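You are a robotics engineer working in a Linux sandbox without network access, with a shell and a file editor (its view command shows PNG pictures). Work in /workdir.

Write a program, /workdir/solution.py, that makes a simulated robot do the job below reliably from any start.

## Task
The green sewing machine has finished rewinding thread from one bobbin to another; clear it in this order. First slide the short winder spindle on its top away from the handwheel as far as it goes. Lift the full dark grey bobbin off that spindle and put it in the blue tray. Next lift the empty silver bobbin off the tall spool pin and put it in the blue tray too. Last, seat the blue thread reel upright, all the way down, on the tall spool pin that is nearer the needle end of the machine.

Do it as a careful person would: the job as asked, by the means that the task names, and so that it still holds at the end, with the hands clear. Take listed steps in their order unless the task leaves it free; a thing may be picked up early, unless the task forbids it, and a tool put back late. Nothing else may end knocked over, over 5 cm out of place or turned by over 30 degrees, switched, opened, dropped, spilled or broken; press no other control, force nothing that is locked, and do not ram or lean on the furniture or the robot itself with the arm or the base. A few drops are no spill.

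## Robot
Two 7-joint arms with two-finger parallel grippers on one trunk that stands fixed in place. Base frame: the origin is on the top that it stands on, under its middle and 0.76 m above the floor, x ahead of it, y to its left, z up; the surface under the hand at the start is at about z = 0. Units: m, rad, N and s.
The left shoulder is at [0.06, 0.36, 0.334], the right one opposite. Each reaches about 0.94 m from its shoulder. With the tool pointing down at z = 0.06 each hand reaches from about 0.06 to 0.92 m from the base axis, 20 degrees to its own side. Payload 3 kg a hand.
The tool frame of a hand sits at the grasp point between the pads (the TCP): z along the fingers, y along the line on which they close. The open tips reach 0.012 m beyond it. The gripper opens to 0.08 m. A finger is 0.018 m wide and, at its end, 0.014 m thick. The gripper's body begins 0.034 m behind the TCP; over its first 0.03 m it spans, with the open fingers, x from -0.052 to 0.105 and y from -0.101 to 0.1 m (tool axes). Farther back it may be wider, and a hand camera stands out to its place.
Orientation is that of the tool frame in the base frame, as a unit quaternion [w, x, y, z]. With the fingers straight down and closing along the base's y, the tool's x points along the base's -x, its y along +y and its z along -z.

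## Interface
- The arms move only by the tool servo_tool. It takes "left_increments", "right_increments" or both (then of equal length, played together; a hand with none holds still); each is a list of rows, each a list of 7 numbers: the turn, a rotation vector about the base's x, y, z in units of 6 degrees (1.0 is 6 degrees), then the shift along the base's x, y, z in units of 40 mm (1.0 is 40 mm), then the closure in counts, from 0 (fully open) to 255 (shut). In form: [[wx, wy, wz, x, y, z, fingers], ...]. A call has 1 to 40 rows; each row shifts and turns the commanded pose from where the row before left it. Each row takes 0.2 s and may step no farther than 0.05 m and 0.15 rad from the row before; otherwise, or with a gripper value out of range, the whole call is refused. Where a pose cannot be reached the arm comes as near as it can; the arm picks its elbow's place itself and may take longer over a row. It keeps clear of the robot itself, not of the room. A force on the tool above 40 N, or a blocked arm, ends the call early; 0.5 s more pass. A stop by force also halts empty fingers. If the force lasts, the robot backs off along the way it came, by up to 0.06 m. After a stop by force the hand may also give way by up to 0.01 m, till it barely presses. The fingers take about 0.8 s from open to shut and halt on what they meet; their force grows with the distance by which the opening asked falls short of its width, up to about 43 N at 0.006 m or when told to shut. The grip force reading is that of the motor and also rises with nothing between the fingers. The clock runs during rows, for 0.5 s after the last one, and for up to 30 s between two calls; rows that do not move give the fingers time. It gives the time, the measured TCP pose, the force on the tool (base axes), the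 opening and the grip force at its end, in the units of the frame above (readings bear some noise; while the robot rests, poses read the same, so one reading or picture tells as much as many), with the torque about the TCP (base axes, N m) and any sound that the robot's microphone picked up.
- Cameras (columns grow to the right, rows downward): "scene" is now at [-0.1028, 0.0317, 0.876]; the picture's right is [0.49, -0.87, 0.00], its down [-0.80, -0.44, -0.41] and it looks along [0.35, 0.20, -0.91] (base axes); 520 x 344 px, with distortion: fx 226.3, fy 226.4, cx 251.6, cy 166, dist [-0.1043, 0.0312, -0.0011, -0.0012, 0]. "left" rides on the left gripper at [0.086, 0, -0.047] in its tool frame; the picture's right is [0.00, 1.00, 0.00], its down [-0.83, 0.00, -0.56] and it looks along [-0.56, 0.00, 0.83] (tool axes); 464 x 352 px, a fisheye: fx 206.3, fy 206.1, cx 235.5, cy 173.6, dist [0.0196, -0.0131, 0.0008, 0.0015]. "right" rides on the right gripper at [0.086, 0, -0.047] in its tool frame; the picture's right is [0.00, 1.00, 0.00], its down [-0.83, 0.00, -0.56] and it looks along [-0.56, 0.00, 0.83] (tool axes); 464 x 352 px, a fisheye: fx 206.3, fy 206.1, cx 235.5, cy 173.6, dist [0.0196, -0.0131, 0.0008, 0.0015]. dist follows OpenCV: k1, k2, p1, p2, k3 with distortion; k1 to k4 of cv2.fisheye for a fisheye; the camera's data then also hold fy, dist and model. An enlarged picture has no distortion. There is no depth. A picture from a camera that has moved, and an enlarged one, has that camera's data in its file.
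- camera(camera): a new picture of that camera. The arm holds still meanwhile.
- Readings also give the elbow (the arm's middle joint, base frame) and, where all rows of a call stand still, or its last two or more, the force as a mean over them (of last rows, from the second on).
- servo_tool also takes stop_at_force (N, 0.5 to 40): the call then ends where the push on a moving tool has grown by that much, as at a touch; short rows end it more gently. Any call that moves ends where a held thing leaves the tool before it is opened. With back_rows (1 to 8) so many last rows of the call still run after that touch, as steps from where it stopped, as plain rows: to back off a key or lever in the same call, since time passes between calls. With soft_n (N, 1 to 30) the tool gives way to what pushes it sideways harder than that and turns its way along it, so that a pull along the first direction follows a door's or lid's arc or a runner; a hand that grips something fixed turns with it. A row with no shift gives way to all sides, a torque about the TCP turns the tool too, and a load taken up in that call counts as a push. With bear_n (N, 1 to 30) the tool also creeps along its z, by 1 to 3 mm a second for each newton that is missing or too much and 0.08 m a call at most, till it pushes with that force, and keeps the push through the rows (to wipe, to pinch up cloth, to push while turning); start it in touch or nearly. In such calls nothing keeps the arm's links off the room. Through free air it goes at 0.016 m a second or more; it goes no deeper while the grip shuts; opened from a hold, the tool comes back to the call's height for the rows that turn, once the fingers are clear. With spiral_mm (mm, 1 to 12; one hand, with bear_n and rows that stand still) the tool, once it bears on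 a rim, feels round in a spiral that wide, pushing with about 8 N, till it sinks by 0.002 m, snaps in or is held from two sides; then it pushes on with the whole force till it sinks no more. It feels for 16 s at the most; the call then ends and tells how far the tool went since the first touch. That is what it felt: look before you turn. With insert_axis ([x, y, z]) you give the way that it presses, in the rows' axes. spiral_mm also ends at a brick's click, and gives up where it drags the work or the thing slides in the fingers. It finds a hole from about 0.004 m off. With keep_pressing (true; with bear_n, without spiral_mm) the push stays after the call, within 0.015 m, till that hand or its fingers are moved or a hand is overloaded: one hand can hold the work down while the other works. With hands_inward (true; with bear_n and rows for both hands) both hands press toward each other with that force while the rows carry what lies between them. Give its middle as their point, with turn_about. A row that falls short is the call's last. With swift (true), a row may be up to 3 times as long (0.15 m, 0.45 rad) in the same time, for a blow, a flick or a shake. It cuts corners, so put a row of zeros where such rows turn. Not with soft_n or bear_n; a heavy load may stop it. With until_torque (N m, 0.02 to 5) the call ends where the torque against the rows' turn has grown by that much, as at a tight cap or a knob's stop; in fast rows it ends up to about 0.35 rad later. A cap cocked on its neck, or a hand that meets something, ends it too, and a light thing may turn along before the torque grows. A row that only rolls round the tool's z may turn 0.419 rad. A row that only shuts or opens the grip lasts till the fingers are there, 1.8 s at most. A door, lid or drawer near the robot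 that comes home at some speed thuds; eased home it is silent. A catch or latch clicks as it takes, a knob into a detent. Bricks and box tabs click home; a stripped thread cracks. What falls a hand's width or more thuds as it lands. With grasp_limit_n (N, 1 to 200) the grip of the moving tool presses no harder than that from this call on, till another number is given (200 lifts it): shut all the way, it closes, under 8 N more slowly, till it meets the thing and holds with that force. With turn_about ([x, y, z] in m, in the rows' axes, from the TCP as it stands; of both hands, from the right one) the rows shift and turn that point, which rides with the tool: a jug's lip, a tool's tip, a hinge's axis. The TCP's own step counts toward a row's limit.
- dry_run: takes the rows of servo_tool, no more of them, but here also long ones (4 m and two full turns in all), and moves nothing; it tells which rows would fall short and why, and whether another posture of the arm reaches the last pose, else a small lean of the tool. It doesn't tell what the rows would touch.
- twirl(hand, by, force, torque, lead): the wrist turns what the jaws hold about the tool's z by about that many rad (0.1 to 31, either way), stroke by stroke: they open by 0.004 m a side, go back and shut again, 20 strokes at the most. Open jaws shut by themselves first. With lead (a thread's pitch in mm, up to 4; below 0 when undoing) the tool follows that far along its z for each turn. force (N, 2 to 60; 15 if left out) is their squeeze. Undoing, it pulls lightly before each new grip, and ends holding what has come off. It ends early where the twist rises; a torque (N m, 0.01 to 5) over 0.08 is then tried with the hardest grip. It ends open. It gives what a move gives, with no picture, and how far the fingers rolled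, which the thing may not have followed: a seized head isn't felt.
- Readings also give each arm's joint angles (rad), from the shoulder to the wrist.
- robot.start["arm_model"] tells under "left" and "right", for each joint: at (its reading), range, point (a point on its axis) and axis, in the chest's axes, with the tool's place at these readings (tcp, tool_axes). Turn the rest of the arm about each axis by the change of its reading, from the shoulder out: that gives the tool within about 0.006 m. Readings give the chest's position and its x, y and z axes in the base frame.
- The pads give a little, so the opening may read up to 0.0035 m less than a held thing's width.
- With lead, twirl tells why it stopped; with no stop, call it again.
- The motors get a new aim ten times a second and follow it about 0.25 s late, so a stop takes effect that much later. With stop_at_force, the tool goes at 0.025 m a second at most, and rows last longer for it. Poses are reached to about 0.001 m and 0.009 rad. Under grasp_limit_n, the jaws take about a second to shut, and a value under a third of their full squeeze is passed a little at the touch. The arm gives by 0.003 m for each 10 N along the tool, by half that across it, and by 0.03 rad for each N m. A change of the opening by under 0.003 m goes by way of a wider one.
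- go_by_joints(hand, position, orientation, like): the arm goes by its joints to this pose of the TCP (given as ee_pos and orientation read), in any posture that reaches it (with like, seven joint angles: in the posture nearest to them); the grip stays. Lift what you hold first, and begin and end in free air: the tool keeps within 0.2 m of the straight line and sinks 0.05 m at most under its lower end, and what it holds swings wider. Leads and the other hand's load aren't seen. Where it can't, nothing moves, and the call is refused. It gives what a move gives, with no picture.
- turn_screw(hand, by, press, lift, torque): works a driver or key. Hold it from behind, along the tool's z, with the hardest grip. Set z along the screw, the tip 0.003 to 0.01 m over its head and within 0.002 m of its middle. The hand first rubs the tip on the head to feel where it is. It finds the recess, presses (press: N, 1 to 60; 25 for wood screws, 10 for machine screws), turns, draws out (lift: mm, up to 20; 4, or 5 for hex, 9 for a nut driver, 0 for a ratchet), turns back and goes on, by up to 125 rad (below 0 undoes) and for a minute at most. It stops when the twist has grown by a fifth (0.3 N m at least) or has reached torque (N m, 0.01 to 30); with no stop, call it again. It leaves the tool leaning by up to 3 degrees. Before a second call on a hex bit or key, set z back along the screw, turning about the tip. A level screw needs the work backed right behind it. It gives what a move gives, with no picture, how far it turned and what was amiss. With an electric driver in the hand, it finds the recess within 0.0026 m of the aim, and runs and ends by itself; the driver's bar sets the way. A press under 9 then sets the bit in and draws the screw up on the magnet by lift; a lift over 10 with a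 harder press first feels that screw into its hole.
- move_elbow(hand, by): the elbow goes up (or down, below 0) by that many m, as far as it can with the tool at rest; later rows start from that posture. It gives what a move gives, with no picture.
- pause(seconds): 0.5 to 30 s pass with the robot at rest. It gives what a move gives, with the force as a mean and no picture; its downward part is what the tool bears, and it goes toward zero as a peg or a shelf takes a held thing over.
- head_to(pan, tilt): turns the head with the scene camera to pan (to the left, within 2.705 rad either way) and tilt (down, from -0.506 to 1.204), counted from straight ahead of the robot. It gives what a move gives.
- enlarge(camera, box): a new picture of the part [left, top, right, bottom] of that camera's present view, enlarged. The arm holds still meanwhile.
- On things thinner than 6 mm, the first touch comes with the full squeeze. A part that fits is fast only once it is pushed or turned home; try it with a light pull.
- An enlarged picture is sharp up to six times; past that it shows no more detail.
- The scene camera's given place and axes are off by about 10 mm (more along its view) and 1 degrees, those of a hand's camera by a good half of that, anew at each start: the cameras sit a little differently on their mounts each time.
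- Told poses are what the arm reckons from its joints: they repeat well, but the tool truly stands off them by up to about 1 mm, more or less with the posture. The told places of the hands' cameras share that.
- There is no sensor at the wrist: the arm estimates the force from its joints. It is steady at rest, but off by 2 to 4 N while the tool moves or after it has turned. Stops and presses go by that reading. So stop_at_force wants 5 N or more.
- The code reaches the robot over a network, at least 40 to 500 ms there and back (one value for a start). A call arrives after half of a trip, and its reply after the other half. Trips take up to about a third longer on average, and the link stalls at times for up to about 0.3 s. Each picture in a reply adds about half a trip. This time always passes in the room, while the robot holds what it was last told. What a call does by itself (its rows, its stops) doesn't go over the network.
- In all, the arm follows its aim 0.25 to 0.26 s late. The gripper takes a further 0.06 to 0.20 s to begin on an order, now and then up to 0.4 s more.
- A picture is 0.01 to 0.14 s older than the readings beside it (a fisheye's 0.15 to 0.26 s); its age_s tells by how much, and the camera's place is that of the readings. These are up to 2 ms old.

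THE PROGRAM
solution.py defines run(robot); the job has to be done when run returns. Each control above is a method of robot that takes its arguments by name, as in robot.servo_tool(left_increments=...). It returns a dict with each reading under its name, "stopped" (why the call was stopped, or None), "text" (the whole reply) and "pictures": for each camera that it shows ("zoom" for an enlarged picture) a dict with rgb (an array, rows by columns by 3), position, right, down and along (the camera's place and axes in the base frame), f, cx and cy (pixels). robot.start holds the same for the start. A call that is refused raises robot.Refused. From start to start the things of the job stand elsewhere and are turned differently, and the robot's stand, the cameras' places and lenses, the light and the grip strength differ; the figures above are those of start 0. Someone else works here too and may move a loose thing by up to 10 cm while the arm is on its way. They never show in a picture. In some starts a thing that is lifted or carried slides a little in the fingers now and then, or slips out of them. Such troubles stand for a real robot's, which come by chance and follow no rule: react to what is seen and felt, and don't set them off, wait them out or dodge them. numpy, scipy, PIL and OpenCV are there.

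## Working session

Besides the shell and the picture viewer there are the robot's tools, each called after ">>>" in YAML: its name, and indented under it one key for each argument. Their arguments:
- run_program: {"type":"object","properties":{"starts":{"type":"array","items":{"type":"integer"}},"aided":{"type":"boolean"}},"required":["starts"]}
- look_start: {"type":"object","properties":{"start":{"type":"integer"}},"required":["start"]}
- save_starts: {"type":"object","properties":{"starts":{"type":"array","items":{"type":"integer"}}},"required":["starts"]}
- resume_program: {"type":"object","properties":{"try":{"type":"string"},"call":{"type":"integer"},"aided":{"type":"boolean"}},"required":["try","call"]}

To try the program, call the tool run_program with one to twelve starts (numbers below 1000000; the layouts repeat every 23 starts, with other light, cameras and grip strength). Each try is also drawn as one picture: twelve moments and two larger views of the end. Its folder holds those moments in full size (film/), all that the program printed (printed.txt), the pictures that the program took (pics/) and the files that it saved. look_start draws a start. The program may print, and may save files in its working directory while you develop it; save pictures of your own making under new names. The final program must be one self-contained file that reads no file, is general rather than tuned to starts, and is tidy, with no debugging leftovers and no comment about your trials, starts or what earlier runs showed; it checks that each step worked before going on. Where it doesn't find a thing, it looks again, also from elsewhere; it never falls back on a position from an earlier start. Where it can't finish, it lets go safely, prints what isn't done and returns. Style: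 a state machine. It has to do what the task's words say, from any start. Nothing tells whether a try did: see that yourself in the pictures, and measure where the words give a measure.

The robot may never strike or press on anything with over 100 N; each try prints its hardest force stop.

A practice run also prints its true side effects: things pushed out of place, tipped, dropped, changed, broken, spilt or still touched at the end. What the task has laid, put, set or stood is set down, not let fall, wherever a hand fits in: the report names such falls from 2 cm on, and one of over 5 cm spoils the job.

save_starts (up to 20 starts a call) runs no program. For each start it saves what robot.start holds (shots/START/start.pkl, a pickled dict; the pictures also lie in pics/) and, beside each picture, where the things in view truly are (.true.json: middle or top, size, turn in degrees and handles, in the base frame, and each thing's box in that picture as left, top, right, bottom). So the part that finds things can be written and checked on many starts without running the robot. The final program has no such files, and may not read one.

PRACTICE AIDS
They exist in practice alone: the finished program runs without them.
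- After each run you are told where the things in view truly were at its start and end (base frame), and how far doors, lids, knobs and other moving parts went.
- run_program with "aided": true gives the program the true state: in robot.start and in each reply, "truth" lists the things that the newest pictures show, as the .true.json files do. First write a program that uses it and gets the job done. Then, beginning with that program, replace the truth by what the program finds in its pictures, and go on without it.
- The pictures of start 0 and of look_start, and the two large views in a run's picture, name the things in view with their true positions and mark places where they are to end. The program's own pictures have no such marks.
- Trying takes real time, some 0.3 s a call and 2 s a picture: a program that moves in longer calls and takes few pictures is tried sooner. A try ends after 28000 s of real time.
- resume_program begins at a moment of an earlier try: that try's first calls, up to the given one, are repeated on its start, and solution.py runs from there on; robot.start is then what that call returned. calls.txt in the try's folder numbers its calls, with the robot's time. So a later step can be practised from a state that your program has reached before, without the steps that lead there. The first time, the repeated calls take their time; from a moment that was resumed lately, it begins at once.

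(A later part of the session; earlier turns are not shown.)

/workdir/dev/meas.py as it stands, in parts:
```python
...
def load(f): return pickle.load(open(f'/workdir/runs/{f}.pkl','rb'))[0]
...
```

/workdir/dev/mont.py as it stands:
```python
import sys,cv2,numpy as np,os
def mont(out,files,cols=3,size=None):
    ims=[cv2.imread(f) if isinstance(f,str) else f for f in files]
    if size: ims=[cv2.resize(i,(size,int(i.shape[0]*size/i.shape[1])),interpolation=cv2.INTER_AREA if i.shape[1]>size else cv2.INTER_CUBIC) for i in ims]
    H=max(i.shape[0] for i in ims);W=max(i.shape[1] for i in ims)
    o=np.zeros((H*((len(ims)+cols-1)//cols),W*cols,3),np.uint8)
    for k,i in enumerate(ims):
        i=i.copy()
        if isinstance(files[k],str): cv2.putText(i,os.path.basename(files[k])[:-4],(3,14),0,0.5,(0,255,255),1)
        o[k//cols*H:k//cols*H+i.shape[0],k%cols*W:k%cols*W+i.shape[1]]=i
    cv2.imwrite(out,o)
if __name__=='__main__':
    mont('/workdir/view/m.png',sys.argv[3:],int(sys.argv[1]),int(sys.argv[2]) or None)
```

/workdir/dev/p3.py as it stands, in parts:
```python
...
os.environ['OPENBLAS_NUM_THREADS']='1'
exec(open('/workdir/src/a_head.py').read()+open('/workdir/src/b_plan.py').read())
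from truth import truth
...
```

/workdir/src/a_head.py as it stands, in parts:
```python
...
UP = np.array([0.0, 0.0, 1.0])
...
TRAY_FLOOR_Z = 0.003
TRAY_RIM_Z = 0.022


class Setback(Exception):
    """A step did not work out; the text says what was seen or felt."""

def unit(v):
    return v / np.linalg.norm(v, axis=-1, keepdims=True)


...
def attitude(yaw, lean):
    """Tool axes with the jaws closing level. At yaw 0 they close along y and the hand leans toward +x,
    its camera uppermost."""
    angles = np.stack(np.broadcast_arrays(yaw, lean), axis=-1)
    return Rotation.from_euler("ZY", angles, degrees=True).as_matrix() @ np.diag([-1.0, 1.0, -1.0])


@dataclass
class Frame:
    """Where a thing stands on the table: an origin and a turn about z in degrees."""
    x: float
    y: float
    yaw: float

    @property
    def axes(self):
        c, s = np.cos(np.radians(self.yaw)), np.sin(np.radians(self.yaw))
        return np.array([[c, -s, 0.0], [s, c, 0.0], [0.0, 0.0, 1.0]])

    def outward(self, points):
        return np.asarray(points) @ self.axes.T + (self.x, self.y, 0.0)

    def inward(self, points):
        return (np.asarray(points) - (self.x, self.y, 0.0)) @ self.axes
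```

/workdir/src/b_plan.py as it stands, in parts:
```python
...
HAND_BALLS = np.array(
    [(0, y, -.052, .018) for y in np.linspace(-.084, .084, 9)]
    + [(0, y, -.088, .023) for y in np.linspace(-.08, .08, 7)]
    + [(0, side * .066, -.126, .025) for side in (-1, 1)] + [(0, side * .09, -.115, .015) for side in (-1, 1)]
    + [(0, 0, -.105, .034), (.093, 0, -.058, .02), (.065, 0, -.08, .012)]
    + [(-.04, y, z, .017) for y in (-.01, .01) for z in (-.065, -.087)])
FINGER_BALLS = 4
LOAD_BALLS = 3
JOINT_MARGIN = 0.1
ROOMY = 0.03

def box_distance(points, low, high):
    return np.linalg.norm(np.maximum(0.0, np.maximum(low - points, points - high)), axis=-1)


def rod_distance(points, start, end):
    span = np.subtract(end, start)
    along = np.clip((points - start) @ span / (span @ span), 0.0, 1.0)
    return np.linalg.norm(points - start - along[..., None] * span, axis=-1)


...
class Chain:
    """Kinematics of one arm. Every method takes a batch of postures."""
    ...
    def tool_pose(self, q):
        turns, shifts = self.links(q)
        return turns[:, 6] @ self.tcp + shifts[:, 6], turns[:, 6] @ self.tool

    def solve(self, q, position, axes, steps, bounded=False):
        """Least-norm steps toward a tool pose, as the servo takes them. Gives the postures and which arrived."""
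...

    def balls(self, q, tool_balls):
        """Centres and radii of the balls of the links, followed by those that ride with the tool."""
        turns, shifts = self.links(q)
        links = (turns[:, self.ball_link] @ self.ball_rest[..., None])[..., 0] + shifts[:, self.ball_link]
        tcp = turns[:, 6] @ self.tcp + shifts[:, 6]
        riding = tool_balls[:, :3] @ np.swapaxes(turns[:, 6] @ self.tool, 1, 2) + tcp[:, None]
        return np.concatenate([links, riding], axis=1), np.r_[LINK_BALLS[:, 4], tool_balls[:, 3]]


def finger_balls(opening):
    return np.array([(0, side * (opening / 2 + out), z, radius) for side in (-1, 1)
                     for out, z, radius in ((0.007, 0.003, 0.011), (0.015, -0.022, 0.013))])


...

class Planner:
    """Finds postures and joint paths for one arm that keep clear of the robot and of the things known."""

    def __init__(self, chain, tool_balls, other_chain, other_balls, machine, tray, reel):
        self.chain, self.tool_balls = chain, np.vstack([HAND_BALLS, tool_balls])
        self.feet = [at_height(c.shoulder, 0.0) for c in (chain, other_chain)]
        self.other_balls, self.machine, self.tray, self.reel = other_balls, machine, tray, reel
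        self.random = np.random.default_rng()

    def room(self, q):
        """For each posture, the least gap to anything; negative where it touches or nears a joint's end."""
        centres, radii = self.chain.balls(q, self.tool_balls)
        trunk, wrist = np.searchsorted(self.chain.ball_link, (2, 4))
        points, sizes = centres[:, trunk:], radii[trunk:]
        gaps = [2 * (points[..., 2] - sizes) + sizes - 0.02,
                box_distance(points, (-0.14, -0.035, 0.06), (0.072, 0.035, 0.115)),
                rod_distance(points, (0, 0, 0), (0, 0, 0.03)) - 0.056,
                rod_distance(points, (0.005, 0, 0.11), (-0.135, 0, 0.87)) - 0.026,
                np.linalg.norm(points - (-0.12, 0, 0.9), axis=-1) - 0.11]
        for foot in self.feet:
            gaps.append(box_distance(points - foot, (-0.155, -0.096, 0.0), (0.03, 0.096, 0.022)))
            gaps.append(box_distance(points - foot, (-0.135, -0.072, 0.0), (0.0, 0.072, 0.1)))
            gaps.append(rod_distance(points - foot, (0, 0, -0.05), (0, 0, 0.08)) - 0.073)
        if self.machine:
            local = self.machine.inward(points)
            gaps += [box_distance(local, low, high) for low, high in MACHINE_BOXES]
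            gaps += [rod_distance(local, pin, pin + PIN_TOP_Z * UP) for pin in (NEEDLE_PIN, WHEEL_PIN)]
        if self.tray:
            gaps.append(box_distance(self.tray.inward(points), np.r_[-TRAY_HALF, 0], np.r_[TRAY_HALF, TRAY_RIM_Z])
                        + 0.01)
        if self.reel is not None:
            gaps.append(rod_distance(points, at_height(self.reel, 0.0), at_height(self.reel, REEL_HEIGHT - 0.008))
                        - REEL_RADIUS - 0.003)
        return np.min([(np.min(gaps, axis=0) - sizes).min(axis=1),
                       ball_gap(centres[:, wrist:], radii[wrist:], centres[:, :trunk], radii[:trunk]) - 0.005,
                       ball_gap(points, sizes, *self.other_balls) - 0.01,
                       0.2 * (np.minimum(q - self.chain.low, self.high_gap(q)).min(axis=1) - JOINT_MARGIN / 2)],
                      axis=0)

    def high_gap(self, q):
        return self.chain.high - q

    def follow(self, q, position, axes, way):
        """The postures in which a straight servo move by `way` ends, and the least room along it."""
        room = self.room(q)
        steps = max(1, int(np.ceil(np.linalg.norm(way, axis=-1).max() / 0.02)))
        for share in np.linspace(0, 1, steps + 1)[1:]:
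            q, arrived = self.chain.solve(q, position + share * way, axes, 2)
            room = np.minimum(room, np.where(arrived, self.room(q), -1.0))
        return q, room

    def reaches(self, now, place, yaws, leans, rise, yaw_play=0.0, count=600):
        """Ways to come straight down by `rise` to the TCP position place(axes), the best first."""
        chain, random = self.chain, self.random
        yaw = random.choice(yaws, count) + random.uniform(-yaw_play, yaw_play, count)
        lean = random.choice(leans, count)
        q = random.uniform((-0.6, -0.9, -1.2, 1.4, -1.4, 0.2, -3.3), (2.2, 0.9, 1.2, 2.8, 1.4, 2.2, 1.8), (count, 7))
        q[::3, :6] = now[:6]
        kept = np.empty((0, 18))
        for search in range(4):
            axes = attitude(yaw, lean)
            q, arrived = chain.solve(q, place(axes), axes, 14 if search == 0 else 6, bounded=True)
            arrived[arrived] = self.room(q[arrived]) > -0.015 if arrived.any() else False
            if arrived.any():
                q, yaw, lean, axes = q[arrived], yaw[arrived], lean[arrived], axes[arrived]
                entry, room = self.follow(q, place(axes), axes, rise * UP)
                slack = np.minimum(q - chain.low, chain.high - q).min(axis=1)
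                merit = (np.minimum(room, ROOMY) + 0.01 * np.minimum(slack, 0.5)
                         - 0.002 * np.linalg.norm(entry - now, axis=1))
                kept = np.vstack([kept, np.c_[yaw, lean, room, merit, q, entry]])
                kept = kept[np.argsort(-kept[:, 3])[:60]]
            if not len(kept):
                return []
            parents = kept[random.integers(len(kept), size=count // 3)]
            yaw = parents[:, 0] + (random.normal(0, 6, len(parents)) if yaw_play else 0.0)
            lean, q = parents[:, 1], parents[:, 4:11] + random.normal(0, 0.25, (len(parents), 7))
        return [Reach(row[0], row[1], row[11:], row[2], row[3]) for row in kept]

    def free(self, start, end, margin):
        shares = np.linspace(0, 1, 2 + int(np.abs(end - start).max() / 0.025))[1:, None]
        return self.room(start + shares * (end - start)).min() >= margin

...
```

```bash
cd /workdir && python3 dev/mont.py 4 400 runs/004_start0/v0.png runs/004_start0/v0W.png runs/004_start0/v0A.png runs/004_start0/f0p.png runs/006_start0/w0_w.png runs/006_start0/w0.png runs/006_start0/a0_w.png runs/006_start0/a0.png runs/006_start0/a2.png runs/006_start0/t3_w.png runs/006_start0/t3.png runs/006_start0/t4.png; cat dev/e2.py
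```

```text
def run(robot):
    b=Bot(robot)
    def z(c,P,half,name,pic):
        u,v=proj(pic,P)[0]; 
        try: return b.zoom(c,[u-half,v-half,u+half,v+half],name)
        except robot.Refused as e: print(name,e)
    b.move('right',[.36,-.25,.50],DOWN)
    W=[.362,.179,.29];A=[.39,.352,.31];B=[.39,.227,.31]
    views=[([.36,.27,.42],DOWN),([.40,.27,.42],Rz(80)@DOWN),([.40,.27,.42],Rz(-80)@DOWN),([.36,.27,.40],Rz(-170)@DOWN),([.42,.27,.48],Rz(-90)@DOWN),([.42,.27,.48],DOWN),([.33,.27,.37],Ry(15)@DOWN)]
    for i,(p,R) in enumerate(views):
        if i==2: b.move('left',p,DOWN)
        b.move('left',p,R)
        pic=b.cam('left',f'v{i}')
        z('left',W,39,f'v{i}W',pic);z('left',A,50,f'v{i}A',pic);z('left',B,50,f'v{i}B',pic)
    b.move('left',[.36,.27,.42],DOWN)
    pic=b.cam('left','f0');p,R=b.pose('left')
    z('left',p+R@[0,.045,0],39,'f0p',pic);z('left',p+R@[0,-.045,0],39,'f0m',pic)
    b.close('left',160);print(b.last['left_gripper_width'])
    pic=b.cam('left','f1');z('left',p,55,'f1z',pic)
    b.close('left',255);print(b.last['left_gripper_width'],b.last['left_grasp_force'])
    pic=b.cam('left','f2');z('left',p,39,'f2z',pic)
    b.move('left',[.36,.1,.45],DOWN)
    b.move('left',[.36,.0,.35],Ry(20)@DOWN)
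    pic=b.cam('left','m0')
    b.move('left',[.36,.0,.35],Rz(-90)@DOWN)
    b.move('left',[.30,-.05,.35],Rz(-180)@DOWN)
    pic=b.cam('left','m1')
    b.move('left',[.30,-.05,.35],Ry(30)@Rz(-180)@DOWN)
    pic=b.cam('left','m2')
    b.last=robot.head_to(pan=0.3,tilt=1.2)
    pic=b.cam('scene','m3')
    b.zoom('scene',[100,120,360,300],'m4')
```

View /workdir/view/m.png

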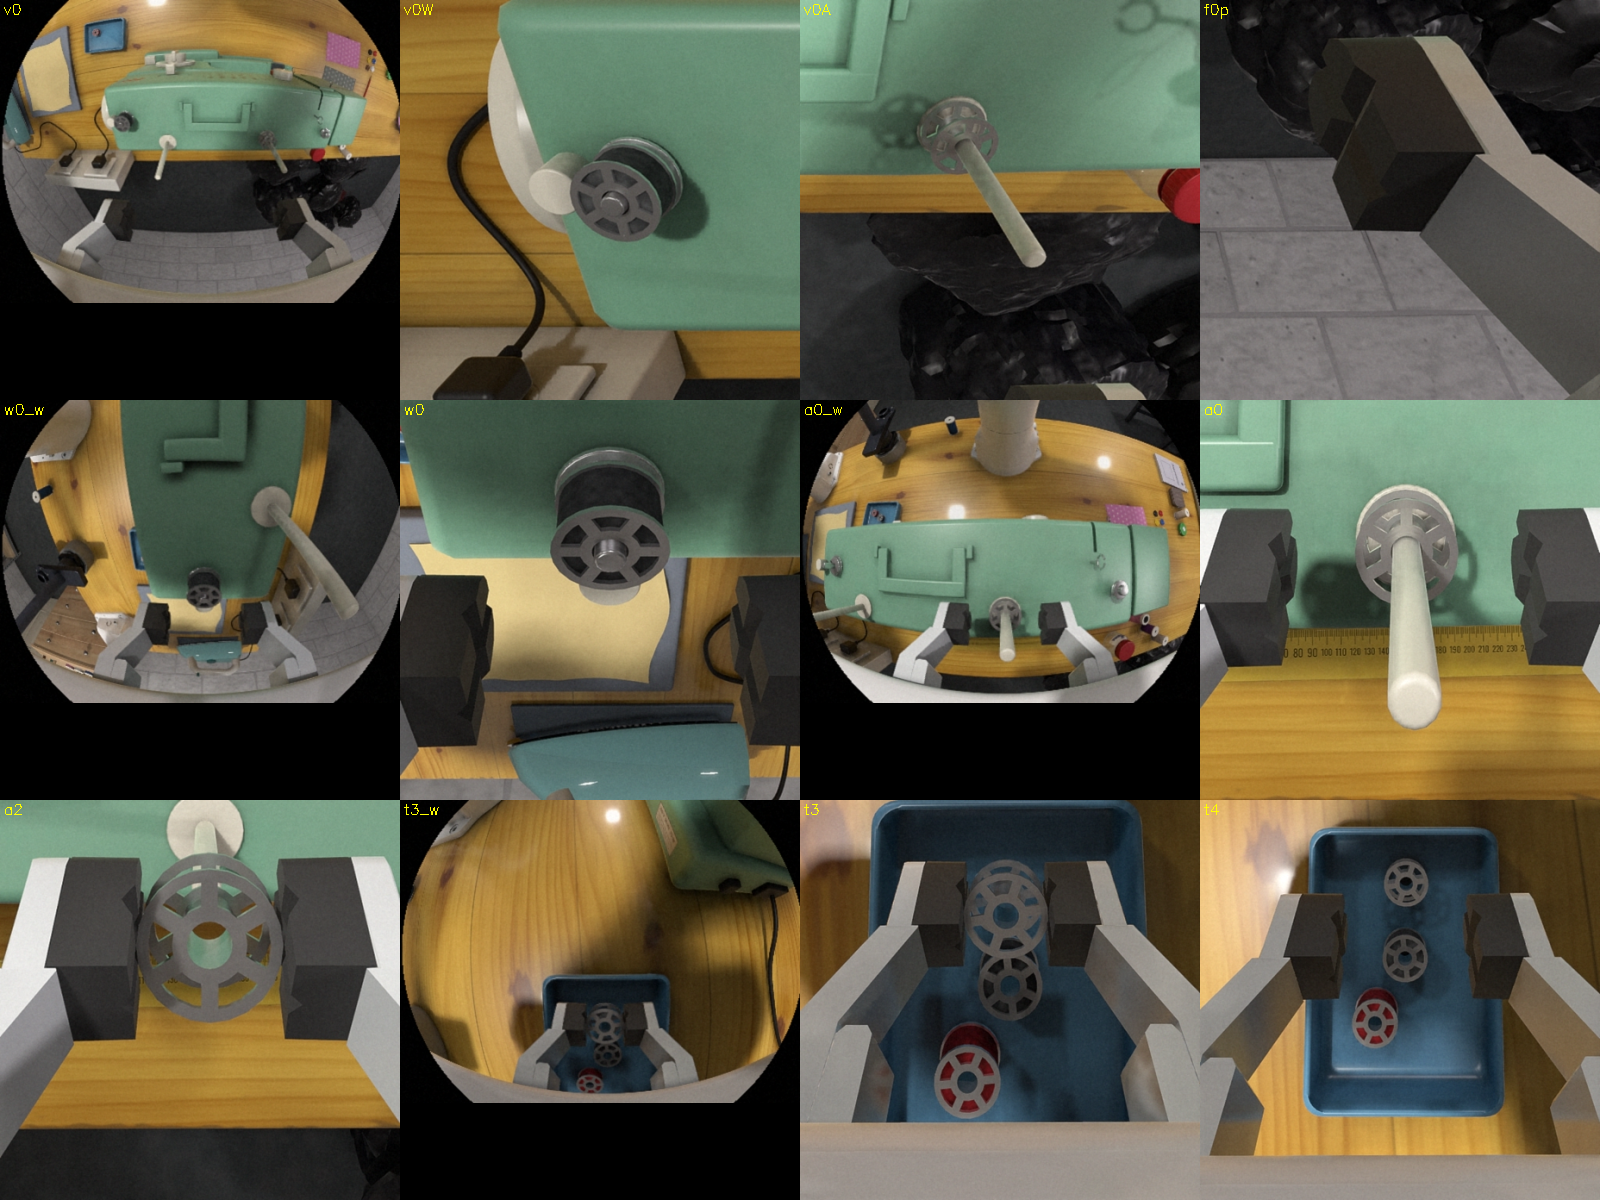

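```bash
cd /workdir && python3 dev/mont.py 2 700 runs/004_start0/f2z.png runs/004_start0/f1z.png; cat runs/006_start0/pics/015_zoom.json; echo; cat runs/006_start0/pics/014_left.json; echo; cat runs/006_start0/printed.txt | head -30
```

```text
{"position": [0.3626, 0.2644, 0.3616], "right": [1.0, -0.0023, 0.002], "down": [-0.0031, -0.8282, 0.5604], "along": [0.0003, -0.5604, -0.8282], "f": 677.3, "cx": 238.0, "cy": -11.2, "age_s": 0.224}
{"position": [0.3625, 0.2644, 0.3616], "right": [1.0, -0.0023, 0.0015], "down": [-0.0028, -0.8285, 0.56], "along": [-0.0001, -0.56, -0.8285], "f": 206.3, "cx": 235.5, "cy": 173.6, "fy": 206.1, "dist": [0.0196, -0.0131, 0.0008, 0.0015], "model": "fisheye", "age_s": 0.254}
move right [ 0.36 -0.25  0.45] err [-0.0004  0.     -0.0009] 0.3 q [0.827, -0.826, -0.332, 2.447, -0.241, 1.491, -0.958] F [-0.5, -3.4, -3.8]
move right [ 0.36 -0.2   0.36] err [ 0.0002 -0.0005  0.0003] 0.42 q [0.841, -0.274, -0.005, 2.351, -0.552, 1.765, -0.637] F [-0.2, -4.4, 0.3]
move left [0.36 0.1  0.42] err [-0.0002 -0.0004  0.0006] 0.46 q [0.623, -0.511, 0.079, 2.347, 0.033, 1.309, -0.894] F [0.8, 2.0, 2.0]
g0 676 is not a number from 0 to 352
move left [0.36 0.1  0.42] err [0.0001 0.0001 0.0004] 36.73 q [0.438, -0.529, 0.229, 2.351, 0.117, 1.307, -0.035] F [-0.3, 0.0, 1.4]
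g1 676 is not a number from 0 to 352
move right [ 0.42 -0.2   0.36] err [0.0009 0.     0.    ] 0.29 q [0.791, -0.15, -0.049, 2.231, -0.616, 1.714, -0.707] F [-0.4, -4.7, -1.5]
2.3000000000000007 t: 14.3
left_ee_pos: [0.3619, 0.1794, 0.3745]
left_orientation: [0.0, 0.708, 0.706, 0.001]
left_ft_force: [-0.2, 2.1, 2.7]
left_torque: [-0.27, -0.11, 0.22]
left_gripper_width: 0.08
left_grasp_force: 0.1
left_joint angles: [0.414, -0.653, 0.108, 2.569, 0.068, 1.223, -1.098]
left_elbow: [-0.06, 0.4031, 0.6348]
right_ee_pos: [0.4206, -0.2, 0.3598]
right_orientation: [0.299, 0.641, -0.639, 0.301]
right_ft_force: [-0.4, -5.1, -0.9]
right_torque: [0.48, -0.16, 0.07]
right_gripper_width: 0.08
right_grasp_force: 0.1
right_joint angles: [0.791, -0.152, -0.047, 2.232, -0.618, 1.712, -0.705]
right_elbow: [0.0859, -0.339, 0.659]
chest position: [-0.0001, 0.0001, 0.334]
chest axes: [[1.0, 0.0, 0.0], [0.0, 1.0, -0.0001], [0.0, 0.0001, 1.0]]
head pan, tilt: [0.506, 1.154]
move left [0.362  0.179  0.3145] err [ 0.0002 -0.0002 -0.0001] 0.18 q [0.417, -0.602, 0.117, 2.691, 0.075, 1.051, -1.096] F [-0.4, 0.7, 2.4]
move left [0.362  0.179  0.2945] err [ 0.0002 -0.0002 -0.0006] 0.62 q [0.419, -0.572, 0.117, 2.723, 0.082, 0.993, -1.091] F [0.7, 1.2, 1.6]
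down {'t': 17.9, 'stopped': None, 'left_ee_pos': [0.3622, 0.1788, 0.2939], 'left_ft_force': [0.7, 1.2, 1.6], 'left_torque': [-0.22, 0.15, 0.31], 'left_gripper_width': 0.0381, 'left_grasp_force': 0.0}
```

View /workdir/view/m.png

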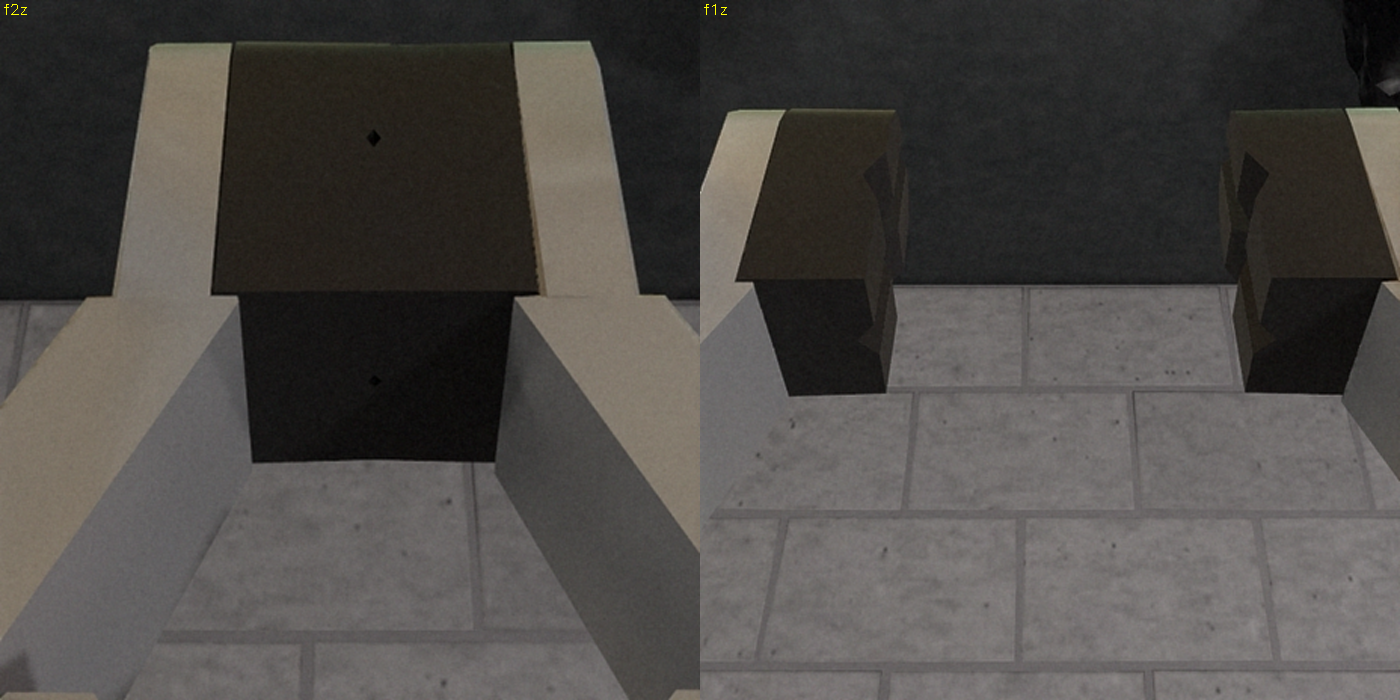

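```bash
cd /workdir && python3 - <<'E'
import re
s=open('src/b_plan.py').read()
s=s.replace("FINGER_BALLS = 4\nLOAD_BALLS = 3\n","")
s=s.replace("0.2 * (np.minimum(q - self.chain.low, self.high_gap(q)).min(axis=1) - JOINT_MARGIN / 2)],\n                      axis=0)\n\n    def high_gap(self, q):\n        return self.chain.high - q\n","0.2 * (self.chain.slack(q) - JOINT_MARGIN / 2)], axis=0)\n")
s=s.replace('''    def balls(self, q, tool_balls):''','''    def slack(self, q):
        return np.minimum(q - self.low, self.high - q).min(axis=1)

    def balls(self, q, tool_balls):''')
a=s.index("@dataclass\nclass Reach:"); b=s.index("class Planner:")
s=s[:a]+'''@dataclass
class Reach:
    """A way to work at a place: the hand's attitude there, the posture above it, and the room on the way down."""
    place: np.ndarray
    yaw: float
    lean: float
    rise: float
    entry: np.ndarray
    room: float

    @property
    def axes(self):
        return attitude(self.yaw, self.lean)


def choices(places, yaws, leans):
    """Every combination of a TCP place, a yaw and a lean, as rows of five numbers."""
    return np.array([(*place, yaw, lean) for place in np.atleast_2d(places) for yaw in yaws for lean in leans])


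'''+s[b:]
a=s.index("    def follow("); b=s.index("    def free(")
s=s[:a]+'''    def follow(self, q, position, axes, way):
        """The postures in which a straight servo move by `way` ends, and the least room along it."""
        room = self.room(q)
        steps = max(1, int(np.ceil(np.linalg.norm(way) / 0.02)))
        for share in np.linspace(0, 1, steps + 1)[1:]:
            q, arrived = self.chain.solve(q, position + share * way, axes, 2)
            room = np.minimum(room, np.where(arrived, self.room(q), -1.0))
        return q, room

    def reaches(self, now, options, rise, bonus=0.0):
        """Ways to come straight down by `rise` to one of the options (see choices), the best first."""
        chain, random = self.chain, self.random
        count = int(np.clip(8 * len(options), 200, 1800))
        bonus = np.broadcast_to(bonus, len(options))
        picks = random.integers(len(options), size=count)
        q = random.uniform((-0.6, -0.9, -1.2, 1.4, -1.4, 0.2, -3.3), (2.2, 0.9, 1.2, 2.8, 1.4, 2.2, 1.8), (count, 7))
        q[::3, :6] = now[:6]
        kept = np.empty((0, 17))
        for search in range(4):
            places, axes = options[picks, :3], attitude(options[picks, 3], options[picks, 4])
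            q, good = chain.solve(q, places, axes, 14 if search == 0 else 6, bounded=True)
            good &= self.room(q) > -0.015
            if good.any():
                entry, room = self.follow(q[good], places[good], axes[good], rise * UP)
                merit = (np.minimum(room, ROOMY) + 0.01 * np.minimum(chain.slack(q[good]), 0.5) + bonus[picks[good]]
                         - 0.003 * np.linalg.norm(entry - now, axis=1))
                kept = np.vstack([kept, np.c_[merit, room, picks[good], q[good], entry]])
                kept = kept[np.argsort(-kept[:, 0])[:80]]
            if not len(kept):
                return []
            parents = kept[random.integers(len(kept), size=count // 4)]
            picks, q = parents[:, 2].astype(int), parents[:, 3:10] + random.normal(0, 0.25, (len(parents), 7))
        return [Reach(options[int(row[2]), :3], *options[int(row[2]), 3:], rise, row[10:], row[1]) for row in kept]

'''+s[b:]
s=s.replace('''        if self.machine:
            local = self.machine.inward(points)''','''        gaps += [box_distance(points, low, high) for low, high in (CLUTTER_BOXES if self.machine else UNSEEN_BOXES)]
        if self.machine:
            local = self.machine.inward(points)''')
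s=s.replace("JOINT_MARGIN = 0.1\n",'''# Space that the arms leave to the other things on the table, and to everything while the machine isn't found.
CLUTTER_BOXES = [((0.12, -1.0, 0.0), (1.0, -0.2, 0.18)), ((0.5, -1.0, 0.0), (1.0, 1.0, 0.1)),
                 ((0.1, 0.5, 0.0), (1.0, 1.0, 0.1))]
UNSEEN_BOXES = [((0.2, -1.0, 0.0), (1.0, 1.0, 0.37))]
JOINT_MARGIN = 0.1
''')
open('src/b_plan.py','w').write(s)
E
cat > src/c_robot.py <<'E'


# ---------------------------------------------------------------- cameras and arms

class Picture:
    """A picture with the place of its camera; rows of `axes` are its right, its down and its line of sight."""

    def __init__(self, data, position, axes):
        self.data, self.position, self.axes = data, position, axes
        self.rgb = np.asarray(data["rgb"], np.float32)

    def pixels(self, points):
        x, y, z = np.moveaxis((np.asarray(points) - self.position) @ self.axes.T, -1, 0)
        data, off_axis = self.data, np.maximum(np.hypot(x, y), 1e-9)
        if data.get("model") == "fisheye":
            angle = np.arctan2(off_axis, z)
            scale = angle * np.polyval([*data["dist"][::-1], 1.0], angle ** 2) / off_axis
            x, y = x * scale, y * scale
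        else:
            z = np.maximum(z, 0.4 * off_axis)
            x, y = x / z, y / z
            if "dist" in data:
                k1, k2, p1, p2, k3 = data["dist"]
                square = x * x + y * y
                scale = np.polyval([k3, k2, k1, 1.0], square)
                x, y = (x * scale + 2 * p1 * x * y + p2 * (square + 2 * x * x),
                        y * scale + 2 * p2 * x * y + p1 * (square + 2 * y * y))
        return np.stack([data["f"] * x + data["cx"], data.get("fy", data["f"]) * y + data["cy"]], axis=-1)


class Link:
    """The robot, with its newest readings."""

    def __init__(self, robot):
        self.robot, self.readings = robot, dict(robot.start)

    def call(self, name, **arguments):
        try:
            reply = getattr(self.robot, name)(**arguments)
        except self.robot.Refused as refusal:
            raise Setback(f"{name} was refused: {refusal}") from None
        self.readings.update(reply)
        return reply


class Camera:
    """One camera. `error` is how it sits off its told place: a turn and a shift in its own axes."""

    def __init__(self, link, name):
        self.link, self.name, self.error = link, name, np.zeros(6)
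        self.lens = link.readings["pictures"][name]

    @staticmethod
    def told(data):
        return np.array(data["position"]), np.array([data["right"], data["down"], data["along"]])

    def place(self):
        return self.told(self.lens)

    def picture(self, data):
        position, axes = self.told(data)
        return Picture(data, position + self.error[3:] @ axes, Rotation.from_rotvec(self.error[:3]).as_matrix() @ axes)

    def wide(self):
        self.lens = self.link.call("camera", camera=self.name)["pictures"][self.name]
        return self.picture(self.lens)

    def zoom(self, point, span):
        """An enlarged picture that shows what lies within `span` of the point."""
        view = Picture(self.lens, *self.place())
        size = np.array(view.rgb.shape[1::-1])
        half = np.clip(view.data["f"] * span / np.linalg.norm(point - view.position), size[0] / 12, size[1] / 2 - 1)
        half = np.array([half, half]) if self.name != "scene" else half * size / size[1]
        middle = np.clip(view.pixels(point), half, size - half)
        box = [int(edge) for edge in np.r_[middle - half, middle + half]]
        return self.picture(self.link.call("enlarge", camera=self.name, box=box)["pictures"]["zoom"])


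class HandCamera(Camera):
    def __init__(self, arm):
        super().__init__(arm.link, arm.side)
        position, axes = self.told(self.lens)
        self.arm, self.mount, self.mount_axes = arm, (position - arm.position) @ arm.axes, axes @ arm.axes
        self.calibrated = False

    def place(self):
        return self.arm.position + self.arm.axes @ self.mount, self.mount_axes @ self.arm.axes.T


class Arm:
    """An arm with its hand. `load` names what the fingers hold."""

    def __init__(self, link, side):
        self.link, self.side, self.closure, self.load = link, side, 0, None
        self.chain = Chain(link.readings, side)
        self.camera = HandCamera(self)

    def reading(self, name):
        return np.array(self.link.readings[f"{self.side}_{name}"])

    @property
    def position(self):
        return self.reading("ee_pos")

    @property
    def axes(self):
        return Rotation.from_quat(np.roll(self.reading("orientation"), -1)).as_matrix()

    @property
    def joints(self):
        return self.reading("joint angles")

    @property
    def opening(self):
        return float(self.reading("gripper_width"))

    def servo(self, rows, **options):
        """Plays rows of a turn and a shift, then lets the arm settle. Tells whether a touch ended them early."""
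        rows = [[*map(float, np.degrees(row[:3]) / 6), *map(float, row[3:] / 0.04), self.closure] for row in rows]
        reply = self.link.call("servo_tool", **{f"{self.side}_increments": rows}, **options)
        self.check_load()
        if any("out of reach" in key for key in reply):
            raise Setback(f"the {self.side} hand fell short of its aim")
        return bool(reply["stopped"])

    def check_load(self):
        if self.load and self.opening < 0.007:
            load, self.load = self.load, None
            raise Slip(f"the {load} is no longer between the fingers")

    def shift(self, way, step=0.02, turn=np.zeros(3), **options):
        count = int(np.clip(np.ceil(max(np.linalg.norm(way) / step, np.linalg.norm(turn) / 0.08)), 1, 39))
        return self.servo([np.r_[turn, way] / count] * count + [np.zeros(6)], **options)

    def move(self, position, axes, step=0.02, **options):
        return self.shift(position - self.position, step, Rotation.from_matrix(axes @ self.axes.T).as_rotvec(),
                          **options)

    def glide(self, position, axes, step=0.02):
        """A straight move through what should be free air."""
        if self.move(position, axes, step):
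            raise Setback(f"the {self.side} hand met something on its way")

    def open(self, width):
        self.load, self.closure = None, int(round(255 * (1 - width / 0.08)))
        self.servo([np.zeros(6)])

    def grip(self, name, least, most):
        self.closure = 255
        self.servo([np.zeros(6)], grasp_limit_n=GRIP_N)
        if not least <= self.opening <= most:
            raise Setback(f"the fingers closed to {self.opening:.4f} m, which is not the {name}")
        self.load = name

    def travel(self, goal):
        """A straight move of the joints, in pieces whose tool path is nearly straight too."""
        postures = np.linspace(self.joints, goal, 9)
        places, axes = self.chain.tool_pose(postures)
        if rod_distance(places, places[0], places[-1] + 1e-6).max() > 0.04:
            self.travel(postures[4])
            self.travel(goal)
            return
        reply = self.link.call("go_by_joints", hand=self.side, position=places[-1].tolist(), like=goal.tolist(),
                               orientation=np.roll(Rotation.from_matrix(axes[-1]).as_quat(), 1).tolist())
        self.check_load()
        if reply["stopped"] or np.abs(self.joints - goal).max() > 0.25:
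            raise Setback(f"the {self.side} arm did not arrive: {reply['stopped'] or 'its posture is another'}")
E
python3 - <<'E'
s=open('/workdir/src/a_head.py').read()
s=s.replace('''def unit(v):''','''class Slip(Setback):
    """A held thing has left the fingers."""


def unit(v):''')
s=s.replace("TRAY_RIM_Z = 0.022\n","TRAY_RIM_Z = 0.022\n\nGRIP_N = 35\n")
open('/workdir/src/a_head.py','w').write(s)
E
cat > dev/spot.py <<'E'
import pickle,time,sys,os
exec(open('/workdir/src/a_head.py').read()+open('/workdir/src/b_plan.py').read())
np.set_printoptions(precision=2,suppress=True,linewidth=160)
st=pickle.load(open('/workdir/shots/0/start.pkl','rb'))
ch={h:Chain(st,h) for h in ('left','right')}
PARK={'left':np.array([-.5,-.3,0,1.8,0,1.6,0]),'right':np.array([0,-.3,0,1.8,0,1.6,0])}
print([ch[h].tool_pose(PARK[h][None])[0] for h in ch], ch['left'].low, ch['left'].high)
c,r=ch['right'].balls(PARK['right'][None],HAND_BALLS)
for pin in [[(.39,.302),(.39,.452)],[(.34,.402),(.39,.352)]][int(sys.argv[1])]:
    M=Frame(*pin,0);T=Frame(pin[0]-.16,pin[1]-.332,-5)
    P=Planner(ch['left'],np.zeros((0,4)),ch['right'],(c[0],r),M,T,None)
    for lean in (0,10,20,30,40):
        R=P.reaches(PARK['left'],choices((*pin,.323),[-20,0,20],[lean]),.085)
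        print(pin,'seat lean',lean,[(round(r.room*1000),r.yaw,r.entry) for r in R[:1]])
    P=Planner(ch['left'],finger_balls(.05),ch['right'],(c[0],r),M,T,None)
    for y in np.arange(.25,-.01,-.04):
        out=f'y {y:.2f} '
        for x in np.arange(.12,.37,.04):
            R=P.reaches(PARK['left'],choices((x,y,.044),np.arange(-180,180,10),[30]),.06)
            out+=f'{R[0].room*1000:4.0f}@{R[0].yaw:4.0f} ' if R else '    -     '
        print(out,flush=True)
E
export OPENBLAS_NUM_THREADS=1; (python3 dev/spot.py 0 > dev/o0 &  python3 dev/spot.py 1 > dev/o1; wait); cat dev/o0 dev/o1
```

```text
[array([[0.46, 0.58, 0.57]]), array([[ 0.52, -0.36,  0.57]])] [-2.86 -1.73 -2.86  0.1  -2.86 -0.58 -3.65] [2.86 1.73 2.86 3.04 2.86 3.12 2.08]
(0.39, 0.302) seat lean 0 [(14, np.float64(0.0), array([-0.22, -0.76,  0.31,  2.52,  0.21,  1.36, -0.04]))]
(0.39, 0.302) seat lean 10 [(14, np.float64(0.0), array([-0.22, -0.63,  0.3 ,  2.41,  0.18,  1.51, -0.01]))]
(0.39, 0.302) seat lean 20 [(16, np.float64(0.0), array([-0.19, -0.49,  0.28,  2.3 ,  0.14,  1.67,  0.02]))]
(0.39, 0.302) seat lean 30 [(18, np.float64(0.0), array([-0.22, -0.37,  0.3 ,  2.2 ,  0.13,  1.82,  0.03]))]
(0.39, 0.302) seat lean 40 [(21, np.float64(0.0), array([-0.21, -0.24,  0.3 ,  2.11,  0.12,  1.96,  0.06]))]
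y 0.25  -10@-120     -         -       -2@-140     -         -         -     
y 0.21     -        9@ -40   -6@-100     -         -         -         -     
y 0.17    9@ -50   13@ -40    2@-110   -8@-130     -         -         -     
y 0.13   24@ -90   26@ -90   22@-120    4@-120     -         -         -     
y 0.09   30@ -10   23@-120   33@-110   12@-110  -11@ -90     -         -     
y 0.05   22@ -20   26@ -20   32@ -80   28@ -90    9@ -70   -9@ -60   -9@ -40 
y 0.01    8@ -40   28@ -30   20@ -30   18@ -50   25@-160   22@ -60    9@ -40 
(0.39, 0.452) seat lean 0 [(14, np.float64(20.0), array([-0.4 , -0.7 ,  0.11,  2.51,  0.07,  1.32,  0.01]))]
(0.39, 0.452) seat lean 10 [(14, np.float64(20.0), array([-0.41, -0.57,  0.11,  2.4 ,  0.06,  1.49,  0.01]))]
(0.39, 0.452) seat lean 20 [(16, np.float64(20.0), array([-0.4 , -0.45,  0.1 ,  2.28,  0.05,  1.65,  0.02]))]
(0.39, 0.452) seat lean 30 [(18, np.float64(20.0), array([-0.41, -0.32,  0.1 ,  2.18,  0.05,  1.81,  0.03]))]
(0.39, 0.452) seat lean 40 [(21, np.float64(20.0), array([-0.41, -0.2 ,  0.1 ,  2.08,  0.05,  1.96,  0.04]))]
y 0.25     -         -         -       -1@ -90  -13@ -90     -         -     
y 0.21    3@ -60    6@ -50   12@ -70   17@ -80    1@ -70  -20@-160     -     
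y 0.17    9@ -50   18@ -60   22@ -50   18@ -60   18@ -60   18@ -60    1@ -40 
y 0.13   24@ -90   24@ -30   18@ -50   18@ -50   18@ -50   31@ -50   31@ -50 
y 0.09   30@ -10   31@ -10   18@ -60   18@ -60   20@ -10   41@ -30   35@ -40 
y 0.05   22@ -20   29@ -10   21@ -90   21@ -90   37@ -40   41@ -40   35@ -40 
y 0.01    8@ -40   32@ -50   36@ -50   33@ -50   41@ -40   41@ -40   35@ -40 
[array([[0.46, 0.58, 0.57]]), array([[ 0.52, -0.36,  0.57]])] [-2.86 -1.73 -2.86  0.1  -2.86 -0.58 -3.65] [2.86 1.73 2.86 3.04 2.86 3.12 2.08]
(0.34, 0.402) seat lean 0 [(14, np.float64(20.0), array([-0.39, -0.92,  0.17,  2.63,  0.14,  1.42,  0.05]))]
(0.34, 0.402) seat lean 10 [(14, np.float64(20.0), array([-0.39, -0.78,  0.16,  2.53,  0.13,  1.56,  0.06]))]
(0.34, 0.402) seat lean 20 [(16, np.float64(20.0), array([-0.39, -0.65,  0.16,  2.43,  0.12,  1.7 ,  0.06]))]
(0.34, 0.402) seat lean 30 [(18, np.float64(20.0), array([-0.38, -0.52,  0.14,  2.34,  0.11,  1.84,  0.08]))]
(0.34, 0.402) seat lean 40 [(21, np.float64(20.0), array([-0.38, -0.4 ,  0.14,  2.26,  0.11,  1.97,  0.08]))]
y 0.25     -         -         -         -         -         -         -     
y 0.21     -        4@ -90     -         -         -         -         -     
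y 0.17    7@ -60   11@ -80   11@-100   -9@ -70     -         -      -10@-110 
y 0.13   18@ -90   21@ -60   20@-100   18@ -60    6@ -50   -6@ -30   -0@-110 
y 0.09   23@ -20   18@ -50   18@ -60   18@ -50   30@ -50   25@ -40   28@-120 
y 0.05   21@ -20   18@ -50   18@ -60   25@ -10   41@ -40   41@ -40   41@ -30 
y 0.01    8@ -40   18@ -40   22@ -70   33@ -30   41@ -50   41@ -50   35@ -40 
(0.39, 0.352) seat lean 0 [(14, np.float64(0.0), array([-0.25, -0.75,  0.21,  2.54,  0.15,  1.35, -0.12]))]
(0.39, 0.352) seat lean 10 [(14, np.float64(0.0), array([-0.24, -0.62,  0.21,  2.42,  0.11,  1.51, -0.1 ]))]
(0.39, 0.352) seat lean 20 [(16, np.float64(0.0), array([-0.25, -0.5 ,  0.22,  2.31,  0.08,  1.66, -0.08]))]
(0.39, 0.352) seat lean 30 [(18, np.float64(0.0), array([-0.23, -0.37,  0.21,  2.21,  0.05,  1.81, -0.05]))]
(0.39, 0.352) seat lean 40 [(21, np.float64(0.0), array([-0.27, -0.25,  0.26,  2.12,  0.04,  1.96, -0.04]))]
y 0.25     -         -         -         -         -         -         -     
y 0.21    3@ -60    9@ -40   -6@-100     -         -         -         -     
y 0.17    8@ -40   15@ -30   10@-100    6@-110     -         -         -     
y 0.13   20@ -90   26@ -90   30@-100   12@-110  -10@ -90  -20@-170     -     
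y 0.09   29@ -10   29@ -40   28@ -70   22@ -90   13@ -70    1@ -60   -8@ -40 
y 0.05   22@ -20   31@ -20   18@ -60   18@ -50   18@ -50   27@ -60   21@-140 
y 0.01    8@ -40   27@ -20   18@ -50   18@ -50   18@ -40   36@ -40   31@ -50 
```

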